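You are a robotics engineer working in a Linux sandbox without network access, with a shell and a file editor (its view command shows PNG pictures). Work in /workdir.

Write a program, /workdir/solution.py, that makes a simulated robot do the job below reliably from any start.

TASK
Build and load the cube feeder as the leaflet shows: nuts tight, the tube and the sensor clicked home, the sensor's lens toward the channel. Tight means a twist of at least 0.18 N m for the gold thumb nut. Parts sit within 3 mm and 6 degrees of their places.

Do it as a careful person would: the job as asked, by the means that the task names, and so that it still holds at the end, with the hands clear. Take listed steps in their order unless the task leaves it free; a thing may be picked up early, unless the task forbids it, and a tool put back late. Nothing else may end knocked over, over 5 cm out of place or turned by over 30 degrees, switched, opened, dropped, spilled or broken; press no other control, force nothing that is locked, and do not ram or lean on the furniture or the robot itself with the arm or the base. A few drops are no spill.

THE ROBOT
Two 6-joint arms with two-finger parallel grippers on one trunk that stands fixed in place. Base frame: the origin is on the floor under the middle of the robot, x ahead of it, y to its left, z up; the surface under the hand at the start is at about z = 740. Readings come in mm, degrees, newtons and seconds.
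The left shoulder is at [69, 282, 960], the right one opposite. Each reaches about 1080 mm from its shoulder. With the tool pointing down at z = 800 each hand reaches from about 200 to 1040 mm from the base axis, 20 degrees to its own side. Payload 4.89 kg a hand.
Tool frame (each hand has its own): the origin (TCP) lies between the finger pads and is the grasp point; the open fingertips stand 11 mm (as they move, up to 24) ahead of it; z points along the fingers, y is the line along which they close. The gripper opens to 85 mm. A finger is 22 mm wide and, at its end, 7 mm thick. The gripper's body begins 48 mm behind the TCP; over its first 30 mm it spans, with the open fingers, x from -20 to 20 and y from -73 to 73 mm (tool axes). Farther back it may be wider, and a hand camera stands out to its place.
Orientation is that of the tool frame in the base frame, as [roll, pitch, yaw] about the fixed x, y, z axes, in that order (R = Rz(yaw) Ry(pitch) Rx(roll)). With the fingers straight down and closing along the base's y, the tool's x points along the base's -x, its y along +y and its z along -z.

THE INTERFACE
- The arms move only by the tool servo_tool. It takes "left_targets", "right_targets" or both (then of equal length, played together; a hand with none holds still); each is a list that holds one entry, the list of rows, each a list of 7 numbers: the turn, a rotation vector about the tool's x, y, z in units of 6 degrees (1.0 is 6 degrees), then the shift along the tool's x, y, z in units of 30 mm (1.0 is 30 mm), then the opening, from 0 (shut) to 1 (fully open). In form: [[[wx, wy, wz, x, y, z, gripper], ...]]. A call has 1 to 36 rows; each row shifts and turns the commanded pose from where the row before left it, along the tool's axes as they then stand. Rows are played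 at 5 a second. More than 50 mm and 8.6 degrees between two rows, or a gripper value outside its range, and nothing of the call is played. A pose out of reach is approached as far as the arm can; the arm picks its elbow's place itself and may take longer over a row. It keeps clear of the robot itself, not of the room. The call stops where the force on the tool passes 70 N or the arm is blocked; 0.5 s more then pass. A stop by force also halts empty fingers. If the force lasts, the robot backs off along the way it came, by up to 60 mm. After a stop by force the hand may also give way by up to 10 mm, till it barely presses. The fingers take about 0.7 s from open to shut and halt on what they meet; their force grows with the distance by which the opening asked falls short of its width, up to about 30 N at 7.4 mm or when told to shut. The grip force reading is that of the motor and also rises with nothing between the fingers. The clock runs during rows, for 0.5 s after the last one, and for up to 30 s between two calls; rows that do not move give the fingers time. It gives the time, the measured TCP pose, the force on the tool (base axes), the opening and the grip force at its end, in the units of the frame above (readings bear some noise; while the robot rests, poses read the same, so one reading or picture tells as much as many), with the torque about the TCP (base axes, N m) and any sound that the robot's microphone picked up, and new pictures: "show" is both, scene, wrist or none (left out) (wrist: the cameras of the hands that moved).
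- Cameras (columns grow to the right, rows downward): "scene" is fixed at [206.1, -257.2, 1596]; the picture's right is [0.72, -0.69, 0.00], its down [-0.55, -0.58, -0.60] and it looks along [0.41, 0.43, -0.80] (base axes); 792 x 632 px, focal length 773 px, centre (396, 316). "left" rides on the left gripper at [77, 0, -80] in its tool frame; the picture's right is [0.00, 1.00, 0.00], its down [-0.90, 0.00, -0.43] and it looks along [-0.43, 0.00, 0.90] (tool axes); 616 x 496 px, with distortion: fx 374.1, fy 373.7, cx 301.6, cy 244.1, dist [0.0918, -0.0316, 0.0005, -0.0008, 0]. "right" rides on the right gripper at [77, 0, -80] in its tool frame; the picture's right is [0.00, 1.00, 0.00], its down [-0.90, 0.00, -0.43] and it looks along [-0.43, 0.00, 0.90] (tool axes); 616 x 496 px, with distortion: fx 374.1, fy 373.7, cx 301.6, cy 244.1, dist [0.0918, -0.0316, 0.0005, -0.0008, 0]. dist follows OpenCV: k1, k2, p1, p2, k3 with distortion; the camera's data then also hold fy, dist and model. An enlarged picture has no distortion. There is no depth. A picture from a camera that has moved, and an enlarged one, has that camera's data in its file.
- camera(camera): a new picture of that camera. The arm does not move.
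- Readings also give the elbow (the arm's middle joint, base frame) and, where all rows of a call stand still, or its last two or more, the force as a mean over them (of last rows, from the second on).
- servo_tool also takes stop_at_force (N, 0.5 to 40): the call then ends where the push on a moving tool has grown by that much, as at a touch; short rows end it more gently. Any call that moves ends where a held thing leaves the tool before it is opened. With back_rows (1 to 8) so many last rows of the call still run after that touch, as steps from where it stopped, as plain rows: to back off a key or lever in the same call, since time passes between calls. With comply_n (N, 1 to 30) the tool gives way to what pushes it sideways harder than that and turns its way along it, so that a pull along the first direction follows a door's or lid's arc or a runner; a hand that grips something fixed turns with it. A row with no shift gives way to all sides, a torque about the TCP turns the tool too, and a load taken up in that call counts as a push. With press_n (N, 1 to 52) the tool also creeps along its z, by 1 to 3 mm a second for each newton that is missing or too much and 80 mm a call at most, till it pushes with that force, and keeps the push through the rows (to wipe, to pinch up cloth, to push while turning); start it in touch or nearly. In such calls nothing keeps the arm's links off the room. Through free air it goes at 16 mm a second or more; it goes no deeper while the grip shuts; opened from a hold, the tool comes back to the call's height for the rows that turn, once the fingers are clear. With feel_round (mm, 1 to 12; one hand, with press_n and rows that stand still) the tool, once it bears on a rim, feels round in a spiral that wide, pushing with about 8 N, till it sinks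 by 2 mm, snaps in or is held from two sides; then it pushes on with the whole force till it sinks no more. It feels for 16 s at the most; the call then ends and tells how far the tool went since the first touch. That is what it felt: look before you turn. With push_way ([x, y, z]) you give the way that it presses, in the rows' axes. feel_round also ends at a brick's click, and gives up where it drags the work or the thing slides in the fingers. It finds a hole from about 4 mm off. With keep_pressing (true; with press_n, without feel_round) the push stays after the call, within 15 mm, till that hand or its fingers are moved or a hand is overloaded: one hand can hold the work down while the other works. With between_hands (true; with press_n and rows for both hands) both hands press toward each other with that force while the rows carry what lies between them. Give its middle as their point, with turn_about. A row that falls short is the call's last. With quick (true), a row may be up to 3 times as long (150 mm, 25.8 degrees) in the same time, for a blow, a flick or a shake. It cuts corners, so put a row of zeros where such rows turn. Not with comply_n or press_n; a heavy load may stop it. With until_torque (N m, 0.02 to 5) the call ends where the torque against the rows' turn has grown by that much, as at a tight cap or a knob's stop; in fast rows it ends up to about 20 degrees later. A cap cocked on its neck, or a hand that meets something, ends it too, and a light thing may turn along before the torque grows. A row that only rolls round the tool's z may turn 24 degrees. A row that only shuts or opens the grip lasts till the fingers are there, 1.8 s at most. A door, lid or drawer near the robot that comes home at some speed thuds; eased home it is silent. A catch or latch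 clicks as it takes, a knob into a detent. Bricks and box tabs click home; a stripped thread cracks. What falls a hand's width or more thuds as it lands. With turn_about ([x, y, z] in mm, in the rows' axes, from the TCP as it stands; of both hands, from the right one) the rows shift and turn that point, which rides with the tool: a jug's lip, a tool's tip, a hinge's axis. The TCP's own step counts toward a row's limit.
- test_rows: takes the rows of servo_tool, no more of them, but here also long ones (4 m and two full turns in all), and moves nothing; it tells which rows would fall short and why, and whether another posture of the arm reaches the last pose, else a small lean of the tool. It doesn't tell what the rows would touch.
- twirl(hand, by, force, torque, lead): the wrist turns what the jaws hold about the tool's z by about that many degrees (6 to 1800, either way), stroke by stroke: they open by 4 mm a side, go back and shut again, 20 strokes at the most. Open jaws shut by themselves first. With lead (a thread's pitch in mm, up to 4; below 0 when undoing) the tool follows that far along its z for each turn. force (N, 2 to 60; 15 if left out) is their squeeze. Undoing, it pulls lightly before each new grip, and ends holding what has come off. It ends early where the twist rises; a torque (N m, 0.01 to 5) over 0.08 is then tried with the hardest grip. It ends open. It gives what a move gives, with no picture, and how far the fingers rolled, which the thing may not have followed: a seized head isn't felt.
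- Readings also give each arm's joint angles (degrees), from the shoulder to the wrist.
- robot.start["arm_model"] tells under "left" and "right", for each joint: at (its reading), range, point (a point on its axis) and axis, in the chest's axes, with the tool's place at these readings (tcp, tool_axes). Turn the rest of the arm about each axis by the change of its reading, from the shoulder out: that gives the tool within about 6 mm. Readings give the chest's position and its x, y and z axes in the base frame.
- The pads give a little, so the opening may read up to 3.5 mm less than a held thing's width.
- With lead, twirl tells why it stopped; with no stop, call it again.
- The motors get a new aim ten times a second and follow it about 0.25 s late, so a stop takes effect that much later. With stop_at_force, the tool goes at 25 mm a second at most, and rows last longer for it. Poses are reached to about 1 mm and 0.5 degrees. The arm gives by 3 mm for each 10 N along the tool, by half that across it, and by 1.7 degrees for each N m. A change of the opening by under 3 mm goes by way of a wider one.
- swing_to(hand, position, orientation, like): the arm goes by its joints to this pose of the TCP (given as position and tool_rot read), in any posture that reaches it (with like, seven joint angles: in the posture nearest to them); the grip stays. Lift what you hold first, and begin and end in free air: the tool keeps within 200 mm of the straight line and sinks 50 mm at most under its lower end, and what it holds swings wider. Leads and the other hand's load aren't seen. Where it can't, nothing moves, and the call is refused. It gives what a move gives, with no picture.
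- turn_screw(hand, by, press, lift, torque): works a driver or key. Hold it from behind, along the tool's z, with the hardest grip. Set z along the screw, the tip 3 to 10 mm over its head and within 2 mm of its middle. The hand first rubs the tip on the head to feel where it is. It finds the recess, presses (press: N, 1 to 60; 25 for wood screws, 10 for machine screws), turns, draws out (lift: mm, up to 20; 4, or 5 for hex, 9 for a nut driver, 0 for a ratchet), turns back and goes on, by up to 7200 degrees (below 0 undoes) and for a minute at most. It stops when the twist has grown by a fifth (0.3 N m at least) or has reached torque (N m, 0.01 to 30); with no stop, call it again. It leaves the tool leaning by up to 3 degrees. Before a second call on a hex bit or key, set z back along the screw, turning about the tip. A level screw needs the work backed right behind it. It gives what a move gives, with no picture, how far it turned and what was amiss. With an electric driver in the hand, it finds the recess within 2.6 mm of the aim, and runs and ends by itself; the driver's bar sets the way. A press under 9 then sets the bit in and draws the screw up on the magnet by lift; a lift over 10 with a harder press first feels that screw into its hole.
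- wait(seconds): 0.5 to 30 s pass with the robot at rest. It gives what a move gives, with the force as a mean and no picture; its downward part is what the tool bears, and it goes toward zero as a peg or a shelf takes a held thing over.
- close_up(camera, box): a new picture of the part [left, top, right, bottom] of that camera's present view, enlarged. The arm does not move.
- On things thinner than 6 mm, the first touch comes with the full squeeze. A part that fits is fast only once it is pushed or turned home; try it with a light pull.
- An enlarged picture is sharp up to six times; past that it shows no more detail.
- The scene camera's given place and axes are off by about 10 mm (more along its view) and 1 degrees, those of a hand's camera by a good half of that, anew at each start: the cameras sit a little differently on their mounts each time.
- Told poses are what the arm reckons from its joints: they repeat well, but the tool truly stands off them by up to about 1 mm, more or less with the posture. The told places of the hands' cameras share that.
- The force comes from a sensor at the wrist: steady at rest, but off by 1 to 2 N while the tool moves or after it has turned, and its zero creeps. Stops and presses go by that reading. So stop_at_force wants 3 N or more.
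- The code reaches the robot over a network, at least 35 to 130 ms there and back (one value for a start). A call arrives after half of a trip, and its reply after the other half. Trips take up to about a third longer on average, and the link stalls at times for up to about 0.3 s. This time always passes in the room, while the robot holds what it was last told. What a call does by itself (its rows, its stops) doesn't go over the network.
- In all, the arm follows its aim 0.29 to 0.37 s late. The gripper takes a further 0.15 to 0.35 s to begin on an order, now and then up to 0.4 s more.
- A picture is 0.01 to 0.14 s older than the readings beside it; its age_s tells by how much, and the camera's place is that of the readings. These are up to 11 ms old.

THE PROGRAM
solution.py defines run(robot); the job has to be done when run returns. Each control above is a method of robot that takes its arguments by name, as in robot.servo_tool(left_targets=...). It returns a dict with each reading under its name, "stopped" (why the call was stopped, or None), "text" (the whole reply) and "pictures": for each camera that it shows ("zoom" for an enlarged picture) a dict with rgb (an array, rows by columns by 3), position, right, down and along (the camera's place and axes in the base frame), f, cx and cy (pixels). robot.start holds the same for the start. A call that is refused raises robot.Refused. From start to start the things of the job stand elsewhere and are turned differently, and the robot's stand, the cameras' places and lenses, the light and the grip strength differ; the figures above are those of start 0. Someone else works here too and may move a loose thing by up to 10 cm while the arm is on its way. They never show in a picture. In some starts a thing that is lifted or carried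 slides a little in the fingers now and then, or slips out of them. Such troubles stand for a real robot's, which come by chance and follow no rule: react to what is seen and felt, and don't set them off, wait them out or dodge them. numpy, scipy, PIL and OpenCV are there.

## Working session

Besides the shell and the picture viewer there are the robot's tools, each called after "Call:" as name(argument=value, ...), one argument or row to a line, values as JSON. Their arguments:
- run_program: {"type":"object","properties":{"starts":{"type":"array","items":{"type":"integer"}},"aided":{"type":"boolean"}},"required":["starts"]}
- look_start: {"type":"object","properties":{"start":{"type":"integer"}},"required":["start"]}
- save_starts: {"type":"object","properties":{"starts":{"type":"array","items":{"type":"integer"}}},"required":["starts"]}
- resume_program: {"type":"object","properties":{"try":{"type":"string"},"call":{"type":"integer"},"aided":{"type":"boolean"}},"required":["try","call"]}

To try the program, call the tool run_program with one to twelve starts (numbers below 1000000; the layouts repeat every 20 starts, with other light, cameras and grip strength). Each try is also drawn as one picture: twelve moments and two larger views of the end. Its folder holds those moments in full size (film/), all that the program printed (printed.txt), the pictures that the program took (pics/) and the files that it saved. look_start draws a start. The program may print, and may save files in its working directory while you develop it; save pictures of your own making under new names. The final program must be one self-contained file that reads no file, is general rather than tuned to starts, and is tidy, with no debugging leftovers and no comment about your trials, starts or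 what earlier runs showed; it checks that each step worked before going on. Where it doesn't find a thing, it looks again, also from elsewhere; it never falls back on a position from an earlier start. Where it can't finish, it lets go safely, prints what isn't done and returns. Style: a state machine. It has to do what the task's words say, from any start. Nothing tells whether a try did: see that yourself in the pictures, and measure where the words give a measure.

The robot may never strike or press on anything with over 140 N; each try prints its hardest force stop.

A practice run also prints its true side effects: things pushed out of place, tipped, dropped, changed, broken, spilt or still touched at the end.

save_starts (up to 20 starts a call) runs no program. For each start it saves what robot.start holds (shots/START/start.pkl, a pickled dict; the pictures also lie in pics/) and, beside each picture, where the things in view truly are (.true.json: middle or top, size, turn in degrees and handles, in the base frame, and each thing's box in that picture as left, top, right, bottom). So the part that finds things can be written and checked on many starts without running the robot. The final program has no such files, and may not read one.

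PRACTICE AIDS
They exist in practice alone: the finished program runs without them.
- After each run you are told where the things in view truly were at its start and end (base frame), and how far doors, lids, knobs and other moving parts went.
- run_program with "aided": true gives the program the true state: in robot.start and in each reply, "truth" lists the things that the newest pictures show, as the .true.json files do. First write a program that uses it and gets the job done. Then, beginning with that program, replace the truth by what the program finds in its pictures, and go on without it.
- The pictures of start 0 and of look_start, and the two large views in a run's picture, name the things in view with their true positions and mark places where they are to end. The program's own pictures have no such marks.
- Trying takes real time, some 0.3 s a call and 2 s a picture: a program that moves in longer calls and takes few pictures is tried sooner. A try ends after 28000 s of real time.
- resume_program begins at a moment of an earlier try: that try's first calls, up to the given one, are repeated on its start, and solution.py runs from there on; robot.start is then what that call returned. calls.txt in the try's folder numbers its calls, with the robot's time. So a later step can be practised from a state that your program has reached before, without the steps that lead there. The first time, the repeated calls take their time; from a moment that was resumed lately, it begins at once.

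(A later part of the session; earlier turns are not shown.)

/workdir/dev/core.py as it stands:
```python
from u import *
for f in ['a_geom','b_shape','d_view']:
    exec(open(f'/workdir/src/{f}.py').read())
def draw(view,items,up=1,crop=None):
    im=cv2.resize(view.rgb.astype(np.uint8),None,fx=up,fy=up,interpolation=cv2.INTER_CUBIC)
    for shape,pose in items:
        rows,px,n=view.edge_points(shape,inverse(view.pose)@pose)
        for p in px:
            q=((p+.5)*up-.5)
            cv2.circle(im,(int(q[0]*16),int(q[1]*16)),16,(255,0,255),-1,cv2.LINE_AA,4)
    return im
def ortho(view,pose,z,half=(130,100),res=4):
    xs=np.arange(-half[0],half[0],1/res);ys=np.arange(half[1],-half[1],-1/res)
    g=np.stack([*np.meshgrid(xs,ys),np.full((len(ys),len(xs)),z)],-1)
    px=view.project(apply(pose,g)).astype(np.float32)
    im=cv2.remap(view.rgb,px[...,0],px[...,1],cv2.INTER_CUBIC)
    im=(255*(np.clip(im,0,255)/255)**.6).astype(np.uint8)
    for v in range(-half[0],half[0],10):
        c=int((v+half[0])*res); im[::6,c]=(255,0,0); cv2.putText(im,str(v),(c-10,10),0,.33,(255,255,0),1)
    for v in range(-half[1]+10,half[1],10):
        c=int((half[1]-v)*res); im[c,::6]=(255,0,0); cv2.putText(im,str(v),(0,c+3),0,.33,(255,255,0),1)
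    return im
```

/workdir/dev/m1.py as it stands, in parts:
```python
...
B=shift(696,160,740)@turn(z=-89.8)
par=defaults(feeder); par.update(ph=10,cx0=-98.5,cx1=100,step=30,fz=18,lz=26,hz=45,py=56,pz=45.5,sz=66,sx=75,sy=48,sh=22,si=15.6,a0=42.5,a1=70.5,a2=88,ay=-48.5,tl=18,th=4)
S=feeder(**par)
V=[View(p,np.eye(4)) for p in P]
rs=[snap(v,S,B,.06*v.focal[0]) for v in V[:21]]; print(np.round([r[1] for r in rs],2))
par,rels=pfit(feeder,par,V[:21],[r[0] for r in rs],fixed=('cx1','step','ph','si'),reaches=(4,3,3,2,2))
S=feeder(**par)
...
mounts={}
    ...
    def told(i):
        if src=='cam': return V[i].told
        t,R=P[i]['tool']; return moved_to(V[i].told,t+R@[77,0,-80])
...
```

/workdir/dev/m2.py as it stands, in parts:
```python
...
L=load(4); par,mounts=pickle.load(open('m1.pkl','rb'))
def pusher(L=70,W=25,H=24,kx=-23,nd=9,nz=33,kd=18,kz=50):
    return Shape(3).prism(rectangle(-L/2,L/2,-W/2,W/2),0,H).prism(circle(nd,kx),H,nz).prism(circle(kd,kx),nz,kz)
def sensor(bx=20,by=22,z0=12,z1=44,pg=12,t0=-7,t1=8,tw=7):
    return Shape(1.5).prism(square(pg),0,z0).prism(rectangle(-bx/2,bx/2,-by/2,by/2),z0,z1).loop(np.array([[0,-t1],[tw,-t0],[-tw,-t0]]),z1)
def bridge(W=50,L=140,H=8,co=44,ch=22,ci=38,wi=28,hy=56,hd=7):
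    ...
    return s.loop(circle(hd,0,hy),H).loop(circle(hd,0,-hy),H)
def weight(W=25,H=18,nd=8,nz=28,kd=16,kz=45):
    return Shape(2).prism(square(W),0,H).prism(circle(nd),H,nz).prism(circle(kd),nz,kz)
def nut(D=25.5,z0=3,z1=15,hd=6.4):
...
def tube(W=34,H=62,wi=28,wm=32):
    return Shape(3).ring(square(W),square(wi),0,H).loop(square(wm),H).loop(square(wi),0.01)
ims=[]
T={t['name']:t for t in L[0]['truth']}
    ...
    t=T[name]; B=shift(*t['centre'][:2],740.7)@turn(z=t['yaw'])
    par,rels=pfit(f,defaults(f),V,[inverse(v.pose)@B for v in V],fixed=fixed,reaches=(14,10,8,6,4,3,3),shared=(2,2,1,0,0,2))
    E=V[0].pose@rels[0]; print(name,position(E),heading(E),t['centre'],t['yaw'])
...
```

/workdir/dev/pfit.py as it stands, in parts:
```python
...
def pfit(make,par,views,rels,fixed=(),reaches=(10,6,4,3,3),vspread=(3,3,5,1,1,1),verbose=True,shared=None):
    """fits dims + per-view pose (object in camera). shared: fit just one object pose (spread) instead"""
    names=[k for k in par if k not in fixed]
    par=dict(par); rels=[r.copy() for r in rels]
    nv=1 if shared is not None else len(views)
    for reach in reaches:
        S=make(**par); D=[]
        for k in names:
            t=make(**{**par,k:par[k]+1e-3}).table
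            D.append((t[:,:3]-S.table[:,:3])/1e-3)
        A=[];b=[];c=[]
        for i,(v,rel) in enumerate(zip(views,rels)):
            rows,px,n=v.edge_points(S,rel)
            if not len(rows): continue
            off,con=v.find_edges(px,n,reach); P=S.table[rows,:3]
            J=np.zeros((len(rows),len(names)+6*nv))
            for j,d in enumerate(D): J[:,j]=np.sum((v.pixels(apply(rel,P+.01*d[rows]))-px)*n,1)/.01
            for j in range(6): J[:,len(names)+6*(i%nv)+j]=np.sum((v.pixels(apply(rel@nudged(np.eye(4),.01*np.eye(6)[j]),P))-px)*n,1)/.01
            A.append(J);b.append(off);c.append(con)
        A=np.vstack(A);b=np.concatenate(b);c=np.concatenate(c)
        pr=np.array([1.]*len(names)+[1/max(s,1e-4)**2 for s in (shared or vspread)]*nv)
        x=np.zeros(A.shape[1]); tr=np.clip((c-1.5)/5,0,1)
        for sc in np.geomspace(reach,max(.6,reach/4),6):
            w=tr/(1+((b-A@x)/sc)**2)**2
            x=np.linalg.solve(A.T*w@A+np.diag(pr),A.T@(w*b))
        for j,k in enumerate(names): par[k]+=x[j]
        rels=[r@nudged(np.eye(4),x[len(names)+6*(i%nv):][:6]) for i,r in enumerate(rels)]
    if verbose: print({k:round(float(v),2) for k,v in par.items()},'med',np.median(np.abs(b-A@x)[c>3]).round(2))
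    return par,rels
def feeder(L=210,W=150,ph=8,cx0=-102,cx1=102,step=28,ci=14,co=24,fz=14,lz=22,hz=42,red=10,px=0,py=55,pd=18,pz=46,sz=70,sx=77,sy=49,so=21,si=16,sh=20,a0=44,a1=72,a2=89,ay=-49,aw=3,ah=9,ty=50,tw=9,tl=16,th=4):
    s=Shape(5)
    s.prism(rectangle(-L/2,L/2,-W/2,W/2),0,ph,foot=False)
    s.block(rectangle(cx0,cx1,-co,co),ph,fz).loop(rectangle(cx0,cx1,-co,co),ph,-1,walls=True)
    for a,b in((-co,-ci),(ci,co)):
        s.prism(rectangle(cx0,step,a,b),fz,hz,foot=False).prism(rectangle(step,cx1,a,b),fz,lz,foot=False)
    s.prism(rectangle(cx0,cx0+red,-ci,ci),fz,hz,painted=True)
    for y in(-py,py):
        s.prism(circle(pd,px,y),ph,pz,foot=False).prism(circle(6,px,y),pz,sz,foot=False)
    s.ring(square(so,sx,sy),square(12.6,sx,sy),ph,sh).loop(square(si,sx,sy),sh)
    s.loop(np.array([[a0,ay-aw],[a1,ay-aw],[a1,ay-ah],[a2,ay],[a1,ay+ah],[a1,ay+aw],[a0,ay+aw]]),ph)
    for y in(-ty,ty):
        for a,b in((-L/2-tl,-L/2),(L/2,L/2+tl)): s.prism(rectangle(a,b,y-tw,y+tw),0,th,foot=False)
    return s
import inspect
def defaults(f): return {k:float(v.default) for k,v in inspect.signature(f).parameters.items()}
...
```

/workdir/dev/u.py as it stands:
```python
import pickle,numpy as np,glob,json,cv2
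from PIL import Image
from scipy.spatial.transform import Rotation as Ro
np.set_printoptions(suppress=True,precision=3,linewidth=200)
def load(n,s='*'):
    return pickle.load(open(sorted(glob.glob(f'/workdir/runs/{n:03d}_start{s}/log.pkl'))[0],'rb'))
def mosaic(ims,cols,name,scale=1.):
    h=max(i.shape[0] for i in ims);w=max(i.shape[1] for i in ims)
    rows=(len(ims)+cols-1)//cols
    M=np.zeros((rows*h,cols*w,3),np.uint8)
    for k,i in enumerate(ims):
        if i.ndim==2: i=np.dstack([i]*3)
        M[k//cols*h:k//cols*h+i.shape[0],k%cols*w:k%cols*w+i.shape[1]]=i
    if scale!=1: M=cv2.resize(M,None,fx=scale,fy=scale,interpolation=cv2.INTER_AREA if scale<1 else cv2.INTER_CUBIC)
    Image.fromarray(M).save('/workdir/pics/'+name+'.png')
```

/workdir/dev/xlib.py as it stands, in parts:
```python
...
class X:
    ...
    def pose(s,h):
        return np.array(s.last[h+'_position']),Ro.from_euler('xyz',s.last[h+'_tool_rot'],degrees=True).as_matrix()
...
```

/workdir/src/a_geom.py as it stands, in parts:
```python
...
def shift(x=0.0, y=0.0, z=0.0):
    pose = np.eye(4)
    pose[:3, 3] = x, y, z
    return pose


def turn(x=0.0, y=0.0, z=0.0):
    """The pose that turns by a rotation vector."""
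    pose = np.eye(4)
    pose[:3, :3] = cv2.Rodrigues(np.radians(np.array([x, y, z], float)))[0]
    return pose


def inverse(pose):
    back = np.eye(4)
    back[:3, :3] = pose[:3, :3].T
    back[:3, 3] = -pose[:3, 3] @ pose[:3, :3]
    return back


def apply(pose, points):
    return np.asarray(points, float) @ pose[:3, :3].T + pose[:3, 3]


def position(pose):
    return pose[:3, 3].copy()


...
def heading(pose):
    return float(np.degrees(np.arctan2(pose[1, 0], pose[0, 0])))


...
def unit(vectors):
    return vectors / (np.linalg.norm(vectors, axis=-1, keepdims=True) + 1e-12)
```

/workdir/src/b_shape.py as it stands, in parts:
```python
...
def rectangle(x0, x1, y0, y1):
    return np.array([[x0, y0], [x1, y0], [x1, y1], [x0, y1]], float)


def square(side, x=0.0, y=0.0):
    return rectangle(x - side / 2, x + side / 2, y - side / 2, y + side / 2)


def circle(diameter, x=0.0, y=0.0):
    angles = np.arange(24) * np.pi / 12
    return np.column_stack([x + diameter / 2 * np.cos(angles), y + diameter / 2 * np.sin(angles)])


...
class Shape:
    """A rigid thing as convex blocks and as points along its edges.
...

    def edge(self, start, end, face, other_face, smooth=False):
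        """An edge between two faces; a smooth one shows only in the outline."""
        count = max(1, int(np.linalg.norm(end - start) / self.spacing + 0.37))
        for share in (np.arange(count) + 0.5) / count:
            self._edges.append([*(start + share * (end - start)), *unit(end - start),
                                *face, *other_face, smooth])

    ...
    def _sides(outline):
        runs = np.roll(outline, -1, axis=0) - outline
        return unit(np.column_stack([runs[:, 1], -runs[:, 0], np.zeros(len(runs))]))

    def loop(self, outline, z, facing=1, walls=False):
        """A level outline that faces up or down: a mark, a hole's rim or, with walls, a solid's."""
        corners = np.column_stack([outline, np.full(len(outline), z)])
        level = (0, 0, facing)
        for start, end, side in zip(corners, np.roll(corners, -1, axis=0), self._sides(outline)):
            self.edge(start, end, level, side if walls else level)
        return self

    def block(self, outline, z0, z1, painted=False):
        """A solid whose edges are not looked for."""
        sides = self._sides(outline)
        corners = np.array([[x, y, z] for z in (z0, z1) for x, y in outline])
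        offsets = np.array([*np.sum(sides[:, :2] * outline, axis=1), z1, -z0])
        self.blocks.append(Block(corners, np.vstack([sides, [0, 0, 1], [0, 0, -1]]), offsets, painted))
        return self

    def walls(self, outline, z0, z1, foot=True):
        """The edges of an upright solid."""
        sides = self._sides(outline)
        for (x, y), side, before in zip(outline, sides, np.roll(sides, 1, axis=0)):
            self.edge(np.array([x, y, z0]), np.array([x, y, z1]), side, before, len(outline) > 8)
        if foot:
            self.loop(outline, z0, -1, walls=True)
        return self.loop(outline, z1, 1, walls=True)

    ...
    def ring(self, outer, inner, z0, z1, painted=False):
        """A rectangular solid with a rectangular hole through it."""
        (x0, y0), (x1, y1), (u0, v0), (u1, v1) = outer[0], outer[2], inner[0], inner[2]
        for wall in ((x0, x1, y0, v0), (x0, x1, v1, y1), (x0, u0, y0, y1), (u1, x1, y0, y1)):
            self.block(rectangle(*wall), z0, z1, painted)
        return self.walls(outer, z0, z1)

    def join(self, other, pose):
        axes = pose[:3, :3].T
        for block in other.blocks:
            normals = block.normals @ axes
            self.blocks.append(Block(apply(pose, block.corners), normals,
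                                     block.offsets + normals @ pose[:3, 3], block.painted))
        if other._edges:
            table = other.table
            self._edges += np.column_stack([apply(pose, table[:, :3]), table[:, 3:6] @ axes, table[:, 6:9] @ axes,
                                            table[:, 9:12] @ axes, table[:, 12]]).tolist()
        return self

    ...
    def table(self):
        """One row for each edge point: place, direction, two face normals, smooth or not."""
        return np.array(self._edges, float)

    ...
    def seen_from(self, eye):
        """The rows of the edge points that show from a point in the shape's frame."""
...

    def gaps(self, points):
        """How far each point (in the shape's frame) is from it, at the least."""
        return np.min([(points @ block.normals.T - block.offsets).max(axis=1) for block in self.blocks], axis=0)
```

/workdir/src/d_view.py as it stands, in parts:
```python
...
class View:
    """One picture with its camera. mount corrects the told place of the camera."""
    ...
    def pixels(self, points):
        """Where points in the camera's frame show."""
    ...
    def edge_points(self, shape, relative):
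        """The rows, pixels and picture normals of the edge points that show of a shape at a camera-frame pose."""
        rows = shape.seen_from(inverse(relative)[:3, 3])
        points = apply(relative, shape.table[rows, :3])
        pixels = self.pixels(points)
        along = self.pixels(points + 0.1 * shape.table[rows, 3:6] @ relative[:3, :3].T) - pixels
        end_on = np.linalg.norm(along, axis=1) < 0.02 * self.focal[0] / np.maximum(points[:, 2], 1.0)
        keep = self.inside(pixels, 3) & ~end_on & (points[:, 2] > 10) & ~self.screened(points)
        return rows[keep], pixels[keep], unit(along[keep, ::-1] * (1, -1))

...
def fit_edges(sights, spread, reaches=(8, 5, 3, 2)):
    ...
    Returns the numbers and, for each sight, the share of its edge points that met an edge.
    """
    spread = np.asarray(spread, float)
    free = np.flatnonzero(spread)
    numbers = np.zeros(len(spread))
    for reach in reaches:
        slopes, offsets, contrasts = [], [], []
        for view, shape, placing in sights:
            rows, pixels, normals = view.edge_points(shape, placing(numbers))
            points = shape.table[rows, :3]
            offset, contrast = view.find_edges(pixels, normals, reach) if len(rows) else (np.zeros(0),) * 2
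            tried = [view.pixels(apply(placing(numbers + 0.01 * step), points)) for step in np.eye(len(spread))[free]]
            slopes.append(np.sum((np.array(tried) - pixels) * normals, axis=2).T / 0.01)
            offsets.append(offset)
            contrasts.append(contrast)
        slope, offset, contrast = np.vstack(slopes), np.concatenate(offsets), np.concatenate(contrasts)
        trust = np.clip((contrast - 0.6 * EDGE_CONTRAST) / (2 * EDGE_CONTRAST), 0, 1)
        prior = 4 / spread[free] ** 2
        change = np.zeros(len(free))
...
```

View /workdir/pics/a.png

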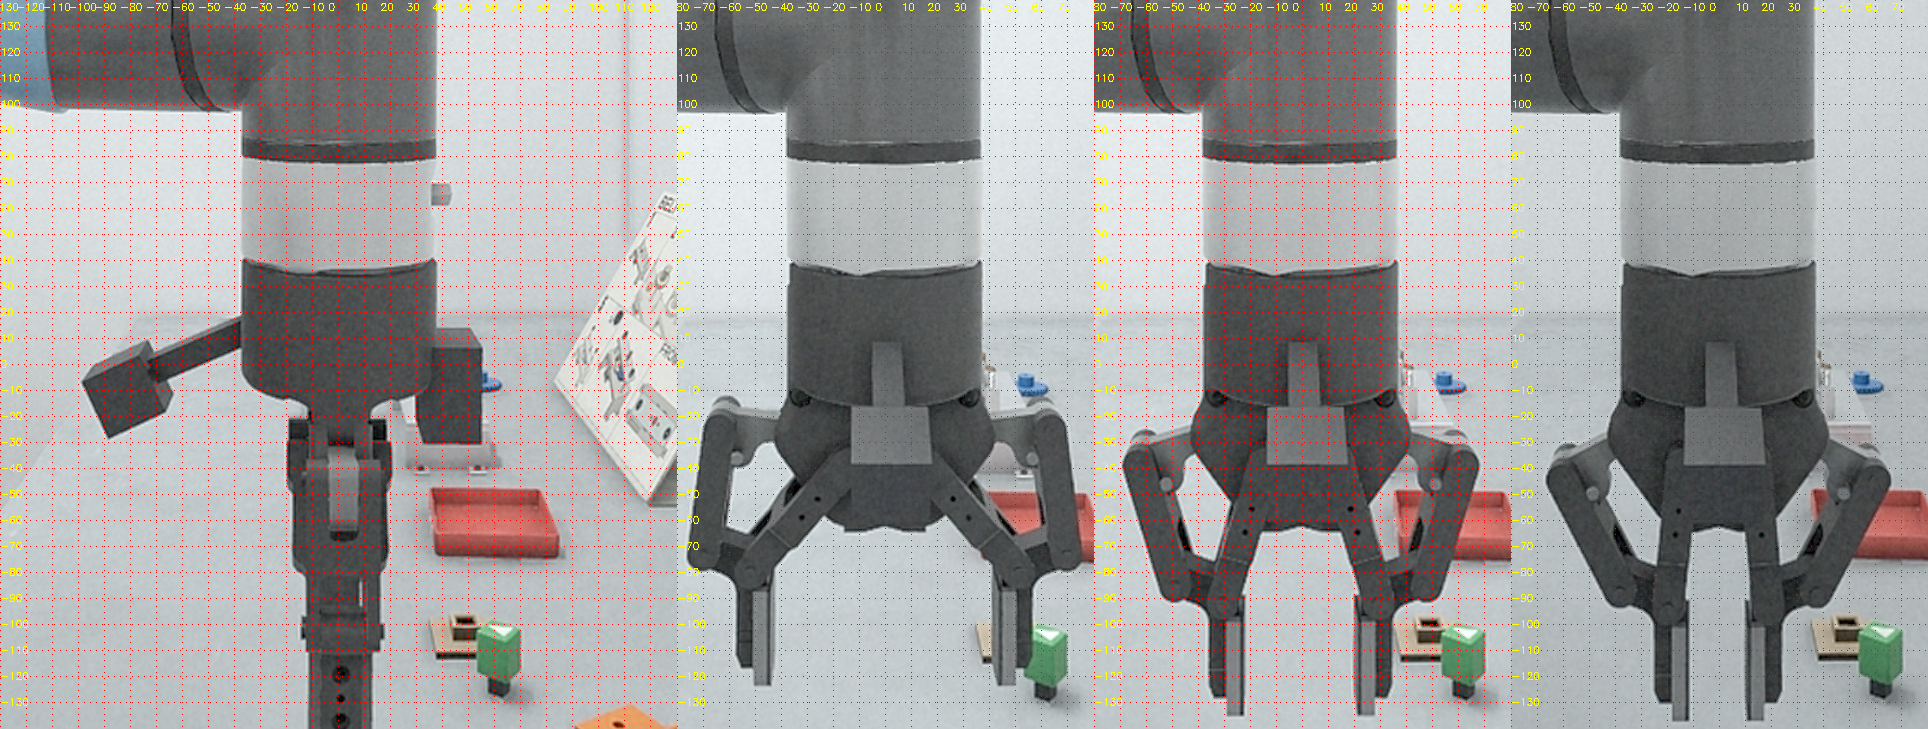

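View /workdir/pics/b.png

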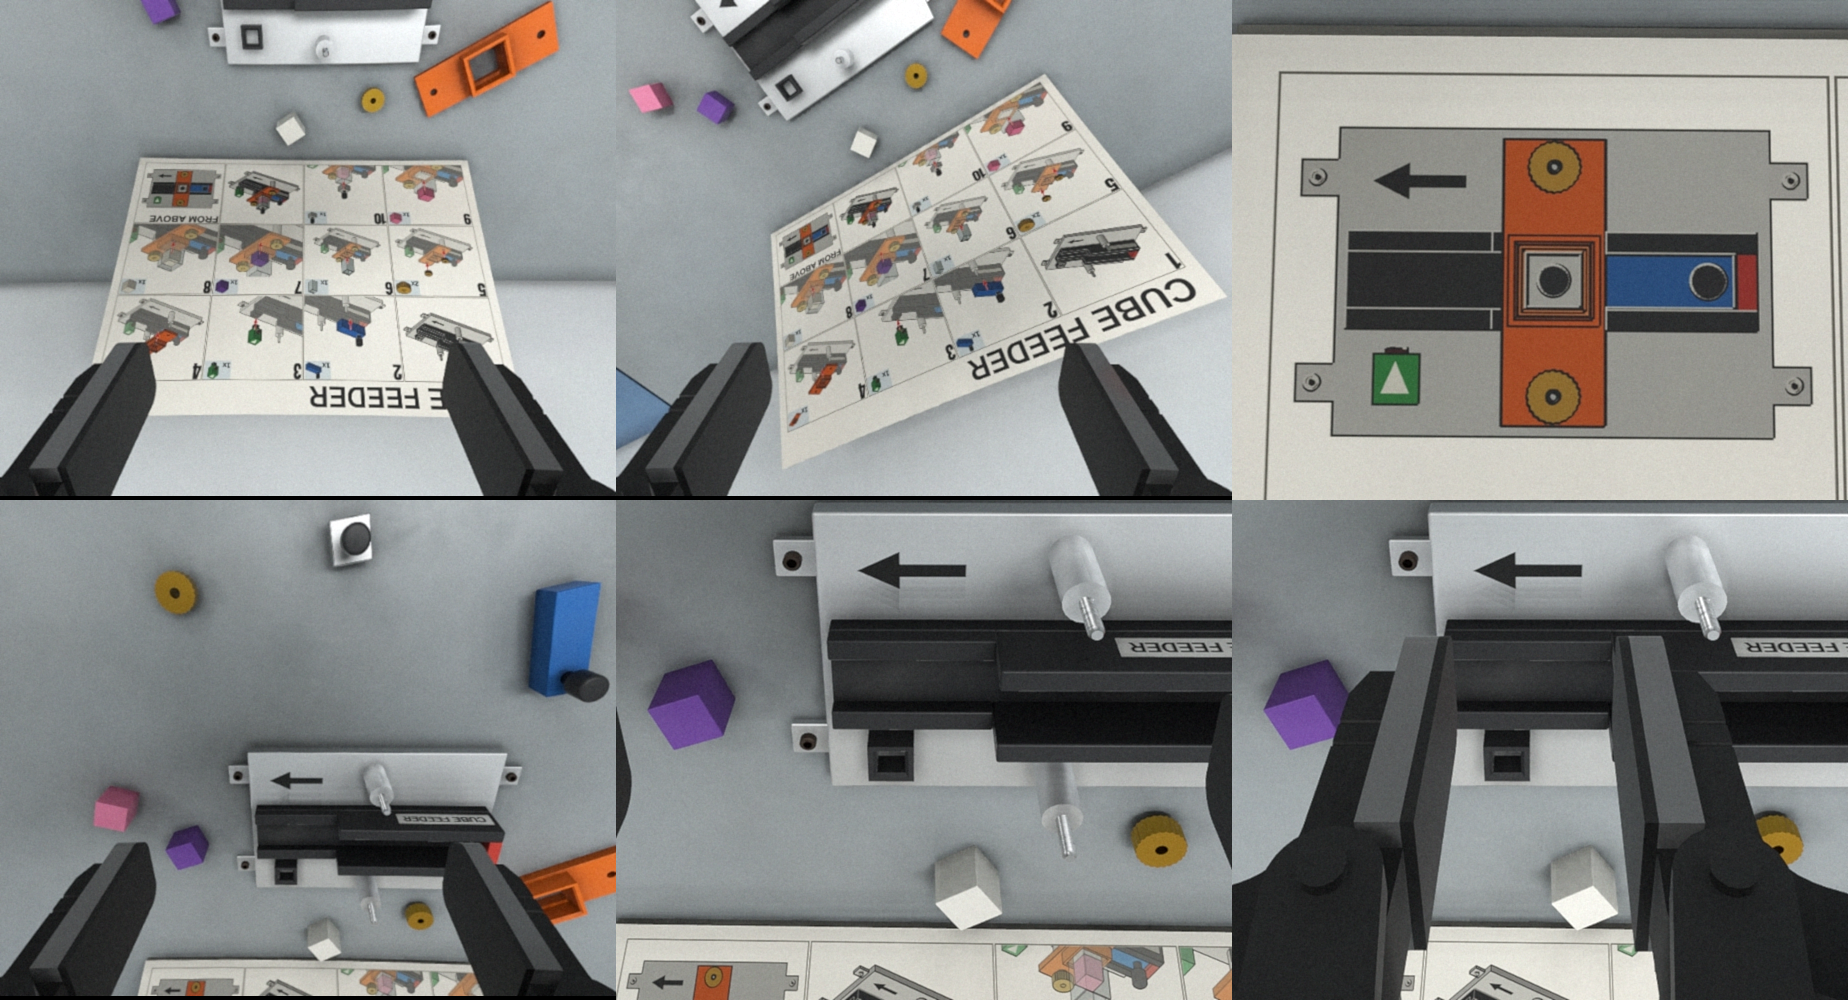

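```bash
cd /workdir; python3 - <<'EOF'
p='src/b_shape.py'; s=open(p).read()
s=s.replace('''face, other_face, smooth=False):''','''face, other_face, rounding=0.0, smooth=False):''')
s=s.replace('''*face, *other_face, smooth])''','''*face, *other_face, smooth, rounding])''')
s=s.replace('''facing=1, walls=False):''','''facing=1, walls=False, rounding=0.0):''')
s=s.replace('''side if walls else level)''','''side if walls else level, rounding)''')
s=s.replace('''def walls(self, outline, z0, z1, foot=True):''','''def walls(self, outline, z0, z1, foot=True, rounding=0.0):''')
s=s.replace('''        sides = self._sides(outline)
        for (x, y), side, before in zip(outline, sides, np.roll(sides, 1, axis=0)):
            self.edge(np.array([x, y, z0]), np.array([x, y, z1]), side, before, len(outline) > 8)
        if foot:
            self.loop(outline, z0, -1, walls=True)
        return self.loop(outline, z1, 1, walls=True)

    def prism(self, outline, z0, z1, painted=False, foot=True):
        return self.block(outline, z0, z1, painted).walls(outline, z0, z1, foot)
''','''        sides, smooth = self._sides(outline), len(outline) > 8
        for (x, y), side, before in zip(outline, sides, np.roll(sides, 1, axis=0)):
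            self.edge(np.array([x, y, z0]), np.array([x, y, z1]), side, before, 0.0 if smooth else rounding, smooth)
        if foot:
            self.loop(outline, z0, -1, True, rounding)
        return self.loop(outline, z1, 1, True, rounding)

    def prism(self, outline, z0, z1, painted=False, foot=True, rounding=0.0):
        return self.block(outline, z0, z1, painted).walls(outline, z0, z1, foot, rounding)
''')
s=s.replace("table[:, 12]]).tolist()","table[:, 12:]]).tolist()")
s=s.replace("two face normals, smooth or not.","two face normals, smoothness, rounding.")
s=s.replace('''    def gaps(self''','''    def rounded(self, rows, eye):
        """Where these edge points appear to be, given that the edges are rounded off."""
        table = self.table[rows]
        first, second, sight = table[:, 6:9], table[:, 9:12], eye - table[:, :3]
        grazed = unit(np.cross(table[:, 3:6], sight))
        grazed *= np.sign(np.sum(grazed * (first + second), axis=1, keepdims=True))
        outline = np.sum(sight * first, axis=1) * np.sum(sight * second, axis=1) < 0
        bulge = np.where(outline[:, None], grazed, unit(first + second))
        return table[:, :3] + table[:, 13:] * (bulge - first - second)

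    def gaps(self''')
open(p,'w').write(s)
p='src/d_view.py'; s=open(p).read()
s=s.replace('''        """The rows, pixels and picture normals of the edge points that show of a shape at a camera-frame pose."""
        rows = shape.seen_from(inverse(relative)[:3, 3])
        points = apply(relative, shape.table[rows, :3])
''','''        """The edge points that show of a shape at a camera-frame pose, their pixels and their normals."""
        eye = inverse(relative)[:3, 3]
        rows = shape.seen_from(eye)
        own = shape.rounded(rows, eye)
        points = apply(relative, own)
''')
s=s.replace("return rows[keep], pixels[keep]","self.rows = rows[keep]  #DEV\n        return own[keep], pixels[keep]")
s=s.replace('''            rows, pixels, normals = view.edge_points(shape, placing(numbers))
            points = shape.table[rows, :3]
''','''            points, pixels, normals = view.edge_points(shape, placing(numbers))
''').replace("if len(rows) else","if len(points) else")
open(p,'w').write(s)
p='dev/pfit.py'; s=open(p).read()
s=s.replace("rows,px,n=v.edge_points(S,rel)","P,px,n=v.edge_points(S,rel); rows=v.rows").replace("; P=S.table[rows,:3]","")
s=s.replace("t=make(**{**par,k:par[k]+1e-3}).table\n            D.append((t[:,:3]-S.table[:,:3])/1e-3)","D.append(make(**{**par,k:par[k]+1e-4}))")
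s=s.replace("P+.01*d[rows]))-px)*n,1)/.01","d.rounded(rows,inverse(rel)[:3,3])))-px)*n,1)/1e-4")
i=s.index('def feeder');j=s.index('import inspect')
s=s[:i]+'''def feeder(L=210,W=150,ph=10,cx0=-98.2,cx1=100,step=30,ci=13.75,co=23.75,fz=18,lz=25,hz=44,red=10,px=0,py=56,pd=18,pz=44.6,sz=64,sx=75,sy=47.8,so=21,sh=22,a0=42.5,a1=70,a2=87.5,ay=-48,aw=3,ah=9,ty=50,tw=9,tl=18,th=4,r1=1,r2=.6):
    s=Shape(5)
    s.prism(rectangle(-L/2,L/2,-W/2,W/2),0,ph,foot=False,rounding=r1)
    s.block(rectangle(cx0,cx1,-co,co),ph,fz).loop(rectangle(cx0,cx1,-co,co),ph,-1,walls=True)
    for a,b in((-co,-ci),(ci,co)):
        s.prism(rectangle(cx0,step,a,b),fz,hz,foot=False,rounding=r2).prism(rectangle(step,cx1,a,b),fz,lz,foot=False,rounding=r2)
    s.prism(rectangle(cx0,cx0+red,-ci,ci),fz,hz,painted=True,rounding=r2)
    for y in(-py,py):
        s.prism(circle(pd,px,y),ph,pz,foot=False).prism(circle(6,px,y),pz,sz,foot=False)
    s.ring(square(so,sx,sy),square(12.6,sx,sy),ph,sh)
    s.loop(np.array([[a0,ay-aw],[a1,ay-aw],[a1,ay-ah],[a2,ay],[a1,ay+ah],[a1,ay+aw],[a0,ay+aw]]),ph)
    for y in(-ty,ty):
        for a,b in((-L/2-tl,-L/2),(L/2,L/2+tl)): s.prism(rectangle(a,b,y-tw,y+tw),0,th,foot=False,rounding=r1)
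    return s
'''+s[j:]
open(p,'w').write(s)
EOF
cd dev; python3 - <<'EOF'
s=open('m1.py').read()
s=s.replace("par=defaults(feeder); par.update(ph=10,cx0=-98.5,cx1=100,step=30,fz=18,lz=26,hz=45,py=56,pz=45.5,sz=66,sx=75,sy=48,sh=22,si=15.6,a0=42.5,a1=70.5,a2=88,ay=-48.5,tl=18,th=4)","par=defaults(feeder)").replace("fixed=('cx1','step','ph','si')","fixed=('py','px','ph')").replace(".06*v.focal",".09*v.focal").replace("(4,3,3,2,2)","(4,3,3,2,2,2,2)")
open('m1.py','w').write(s)
s=open('m2.py').read()
s=s.replace("kd=18,kz=50):","kd=18,kz=50,r=.6,r2=2):").replace("W/2),0,H).prism(circle(nd,kx),H,nz).prism(circle(kd,kx),nz,kz)","W/2),0,H,rounding=r).prism(circle(nd,kx),H,nz).prism(circle(kd,kx),nz,kz,rounding=r2)")
s=s.replace("bx=20,by=22,z0=12,z1=44,pg=12,t0=-7,t1=8,tw=7","bx=22,by=24,z0=14,z1=44,pg=12,t0=-7,t1=9,tw=7,r=2").replace("by/2),z0,z1)","by/2),z0,z1,rounding=r)")
s=s.replace("kd=16,kz=45):","kd=16,kz=45,r=1,r2=2):").replace("square(W),0,H).prism(circle(nd),H,nz).prism(circle(kd),nz,kz)","square(W),0,H,rounding=r).prism(circle(nd),H,nz).prism(circle(kd),nz,kz,rounding=r2)")
s=s.replace(".loop(square(wm),H)","").replace(",wm=32","").replace("(14,10,8,6,4,3,3)","(14,10,8,6,4,3,3,3,3)").replace("740.7","740.2")
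open('m2.py','w').write(s)
EOF
python3 m1.py; python3 m2.py; cat > m4.py <<'EOF'
from pfit import *
L=load(6); L5=load(5); par,mounts=pickle.load(open('m1.pkl','rb'))
def leaflet(W=420,H=320,a=56,t=2):
    return Shape(8).join(Shape(8).prism(rectangle(-W/2,W/2,0,H),-t,0,foot=False),shift(z=1.5)@turn(x=a))
V=[View(p,mounts['left']) for p in L[:2]]
B=shift(979,137,740)@turn(z=-91)@shift(y=-96.5)
par,rels=pfit(leaflet,defaults(leaflet),V,[inverse(v.pose)@B for v in V],fixed=('t','W'),reaches=(25,20,14,10,8,6,4,3,3),shared=(3,3,0,0,0,2))
E=V[0].pose@rels[0]; print(position(E),heading(E),position(B)); ims=[draw(v,[(leaflet(**par),E)]) for v in V]
def pads(w=25,tip=24,ln=37.5,t=7.5,hw=11):
    s=Shape(2)
    for a,b in((-w/2-t,-w/2),(w/2,w/2+t)): s.prism(rectangle(-hw,hw,a,b),tip-ln,tip)
    return s
for p in L:
    if p['tag']=='pads' or (p['tag']=='padsz' and p['width']<60):
        v=View(p,mounts[p['hand']]); t,R=p['tool']; T=np.eye(4);T[:3,:3]=R;T[:3,3]=v.told[:3,3]-R@[77,0,-80]
        w=p['width']; tip=11+np.sqrt(57.15**2-(w/2-5.6)**2)-43.55
        par,rels=pfit(pads,dict(defaults(pads),w=w,tip=tip),[v],[inverse(v.pose)@T],fixed=('tip','w','ln','hw'),reaches=(10,8,6,4,3,3),shared=(3,3,3,0,0,0),verbose=False)
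        print(p['hand'],p['tag'],w,round(par['t'],2),position(inverse(T)@v.pose@rels[0]))
        if len(ims)<3 and w<30: ims.append(draw(v,[(pads(**par),v.pose@rels[0])]))
mosaic(ims,3,'a')
EOF
python3 m4.py
```

```text
[0.81 0.9  0.85 0.84 0.86 0.84 0.82 0.77 0.91 0.43 0.82 0.88 0.86 0.78 0.75 0.95 0.8  0.76 0.82 0.82 0.91]
{'L': 208.52, 'W': 148.46, 'ph': 10.0, 'cx0': -97.97, 'cx1': 99.68, 'step': 29.84, 'ci': 13.9, 'co': 23.88, 'fz': 17.68, 'lz': 24.9, 'hz': 43.86, 'red': 9.72, 'px': 0.0, 'py': 56.0, 'pd': 17.99, 'pz': 44.48, 'sz': 63.34, 'sx': 74.84, 'sy': 47.87, 'so': 20.95, 'sh': 21.54, 'a0': 42.53, 'a1': 70.0, 'a2': 87.27, 'ay': -48.12, 'aw': 2.96, 'ah': 8.91, 'ty': 49.9, 'tw': 8.93, 'tl': 18.51, 'th': 3.15, 'r1': 0.89, 'r2': 0.2} med 0.22
tool left [ 1.564 -5.799  4.476 -0.319 -0.48  -0.097 -0.752 -0.722  1.043 -0.072 -0.13  -0.156] [0.085 0.119 0.283 0.248 0.196 0.097]
tool right [ 7.446 -0.136 11.014 -0.629  0.523 -0.29  -1.051 -0.127  0.416 -0.127 -0.075 -0.122] [9.756 0.104 0.237 0.088 0.091 0.032]
cam left [ 1.636 -5.861  4.453 -0.326 -0.477 -0.118 -0.379 -0.133  0.762 -0.073 -0.13  -0.136] [0.091 0.157 0.256 0.248 0.195 0.095]
cam right [ 7.597 -0.095 11.071 -0.622  0.511 -0.27  -1.924  0.03   1.503 -0.124 -0.072 -0.146] [9.648 0.067 0.227 0.093 0.087 0.032]
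{'L': 69.8, 'W': 24.97, 'H': 23.35, 'kx': -23.12, 'nd': 9.46, 'nz': 34.8, 'kd': 17.86, 'kz': 48.7, 'r': 0.26, 'r2': -0.2} med 0.31
blue pusher [532.937 276.811 740.196] -168.34389118001135 [532.0, 277.0, 765.0] -168.0
{'bx': 22.76, 'by': 24.67, 'z0': 13.02, 'z1': 43.85, 'pg': 11.41, 't0': -6.95, 't1': 8.44, 'tw': 6.75, 'r': 3.53} med 0.74
green sensor [679.907 437.584 740.515] -126.79325520435468 [679.0, 438.0, 762.0] -127.0
{'W': 49.86, 'L': 139.95, 'H': 7.2, 'co': 44.22, 'ch': 21.43, 'ci': 38.12, 'wi': 27.51, 'hy': 56.03, 'hd': 7.74} med 0.45
orange bridge [774.738 337.344 740.921] 28.73142337126943 [774.0, 337.0, 751.0] 29.0
{'W': 24.28, 'H': 17.42, 'nd': 8.1, 'nz': 27.98, 'kd': 15.96, 'kz': 43.58, 'r': -0.65, 'r2': 0.53} med 0.58
steel weight [470.962 130.14  740.615] 9.103588916824444 [470.0, 130.0, 762.0] 9.0
{'D': 25.53, 'z0': 4.94, 'z1': 15.0, 'hd': 6.61} med 0.91
gold thumb nut [500.691  17.069 740.077] 56.340954073191774 [500.0, 17.0, 747.0] 39.0
{'W': 34.22, 'H': 61.86, 'wi': 27.59} med 0.15
magazine tube [ 637.211 -248.535  741.129] 133.4854760328489 [638.0, -249.0, 771.0] 133.0
{'W': 420.0, 'H': 303.89, 'a': 60.94, 't': 2.0} med 0.39
[884.512 138.658 740.   ] -90.74960945608326 [882.515 138.684 740.   ]
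left pads 85.2 4.89 [ 2.822  0.017 -1.325]
left pads 51.2 6.54 [ 0.627 -0.089  0.02 ]
left padsz 51.2 6.57 [ 0.585 -0.1    0.058]
left pads 25.2 6.51 [ 1.036 -0.083 -0.327]
left padsz 25.2 6.53 [ 0.952 -0.099 -0.261]
left pads 0.0 6.2 [ 1.72   0.54  -1.165]
left padsz 0.0 6.17 [ 1.874  0.521 -1.228]
right pads 85.2 6.52 [ 0.506 -0.101  0.18 ]
right pads 51.2 6.56 [ 0.484 -0.134 -0.059]
right padsz 51.2 6.57 [ 0.472 -0.138 -0.009]
right pads 25.2 6.53 [ 0.677 -0.127 -0.241]
right padsz 25.2 6.56 [ 0.639 -0.143 -0.146]
right pads 0.0 6.36 [-6.227 -0.942  6.01 ]
right padsz 0.0 6.59 [ 0.403  0.737 -0.07 ]
```

View /workdir/pics/a.png

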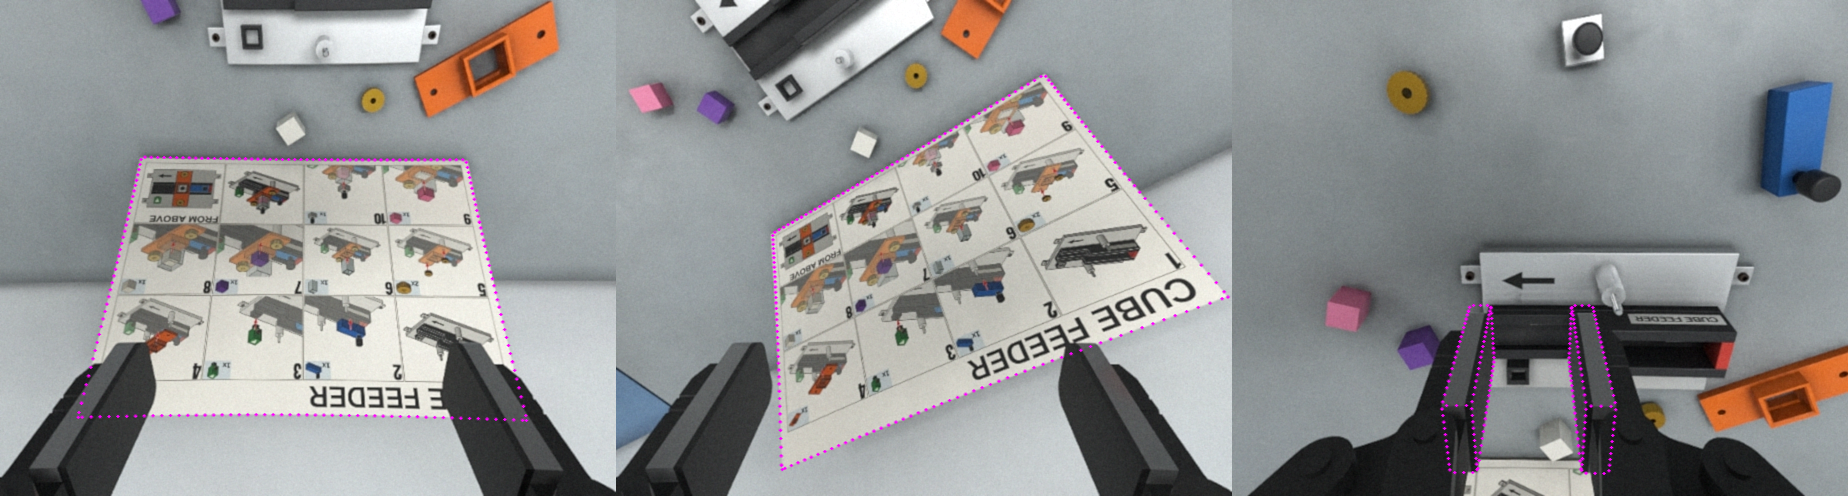

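```bash
cd /workdir/dev; cat > c1.py <<'EOF'
from core import *
st={}
crops={}
for s in range(20):
    S=pickle.load(open(f'../shots/{s}/start.pkl','rb'))
    for h in('left','right'):
        im=S['pictures'][h]['rgb']; f=cv2.GaussianBlur(im.astype(np.float32),(0,0),1)
        tab=np.median(f[:300].reshape(-1,3),0)
        st.setdefault('table',[]).append([*tab/tab.mean(),tab.mean(),(im[:300,:,1]-cv2.medianBlur(im,5)[:300,:,1].astype(float)).clip(-9,9).std()])
        hsv=cv2.cvtColor((f/tab).astype(np.float32),cv2.COLOR_RGB2HSV)
        for t in json.load(open(f'../shots/{s}/pics/000_{h}.true.json'))['things']:
            b=t.get('box')
            if not b or b[3]>340 or b[0]<15 or b[1]<15 or b[2]>600: continue
            c=hsv[b[1]:b[3],b[0]:b[2]]
            if t['name'] in('magazine tube','white cube','steel weight'):
                cx,cy=(b[0]+b[2])/2,(b[1]+b[3])/2
                crops.setdefault(t['name'],[]).append(cv2.getRectSubPix(im,(120,120),(cx,cy)));continue
            m=cv2.erode(((c[...,1]>.22)&(c[...,2]>.2)).astype(np.uint8),np.ones((5,5)))>0
            if m.sum()>30:
                x=c[m]; st.setdefault(t['name'],[]).append(np.percentile(x,[5,50,95],axis=0).T.ravel())
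for k,v in st.items():
    print(k,len(v));print('  ',np.min(v,0).round(2));print('  ',np.max(v,0).round(2))
mosaic(sum([v[:16]+[v[0]*0]*(16-len(v[:16])) for v in crops.values()],[]),16,'a')
EOF
python3 c1.py
```

```text
table 40
   [  0.91   0.98   0.95 109.49   0.93]
   [  1.06   1.02   1.08 175.46   2.64]
blue pusher 12
   [212.82 213.54 214.25   0.38   0.65   0.67   0.49   0.84   1.01]
   [214.19 214.97 216.56   0.61   0.72   0.77   0.72   1.08   1.19]
purple cube 17
   [267.38 270.85 271.71   0.35   0.46   0.47   0.45   0.79   0.94]
   [270.69 273.03 273.8    0.48   0.51   0.55   0.7    1.08   1.11]
green sensor 16
   [123.14 127.85 129.61   0.28   0.46   0.49   0.52   0.59   0.84]
   [129.88 132.11 133.29   0.48   0.56   0.58   1.02   1.07   1.09]
sensor stand 17
   [28.69 30.09 31.28  0.3   0.32  0.36  0.35  0.91  1.04]
   [31.85 33.45 34.73  0.33  0.35  0.5   0.56  1.12  1.23]
pink cube 17
   [335.69 336.53 338.52   0.33   0.34   0.35   0.72   1.29   1.44]
   [341.82 342.52 343.37   0.42   0.44   0.47   1.36   1.63   1.67]
orange bridge 8
   [17.   19.07 20.12  0.64  0.78  0.83  0.56  1.2   1.39]
   [18.58 20.8  21.69  0.73  0.81  0.93  0.73  1.4   1.61]
gold thumb nut 32
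   [37.28 39.61 40.48  0.41  0.68  0.71  0.43  0.91  0.96]
   [40.44 41.91 42.22  0.63  0.76  0.82  0.76  1.3   1.42]
```

View /workdir/pics/a.png

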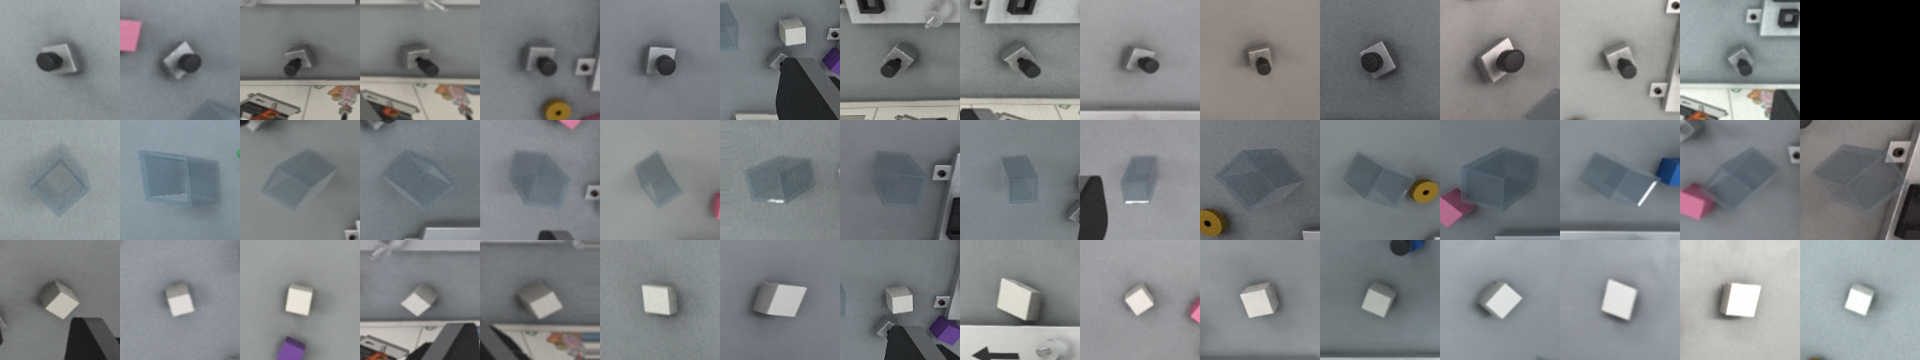

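```bash
cd /workdir/dev; cat > c2.py <<'EOF'
from core import *
ims=[]
def ch(im,tab=None):
    f=cv2.GaussianBlur(im.astype(np.float32),(0,0),1.2)+1
    if tab is None: tab=np.median(f[:300].reshape(-1,3),0)
    c=np.log(f[...,2]/f[...,0])-np.log(tab[2]/tab[0])
    return cv2.applyColorMap(np.clip(128+c*128/.15,0,255).astype(np.uint8),cv2.COLORMAP_JET),tab
for s in range(0,20):
    S=pickle.load(open(f'../shots/{s}/start.pkl','rb'))
    if s%5!=4 and s not in(0,5,10,15): ims.append(ch(S['pictures']['right']['rgb'])[0])
L=load(5); D={p['tag']:p for p in L}
_,tr=ch(D['magazine tube hover']['rgb']);_,tl=ch(D['blue pusher hover']['rgb'])
for t in['magazine tube pre','magazine tube held','white cube pre','white cube held','orange bridge held','gold thumb nut2 touch']: ims.append(ch(D[t]['rgb'],tr if D[t]['hand']=='right' else tl)[0])
mosaic(ims,6,'a',.5)
EOF
python3 c2.py
```

```text
(no output)
```

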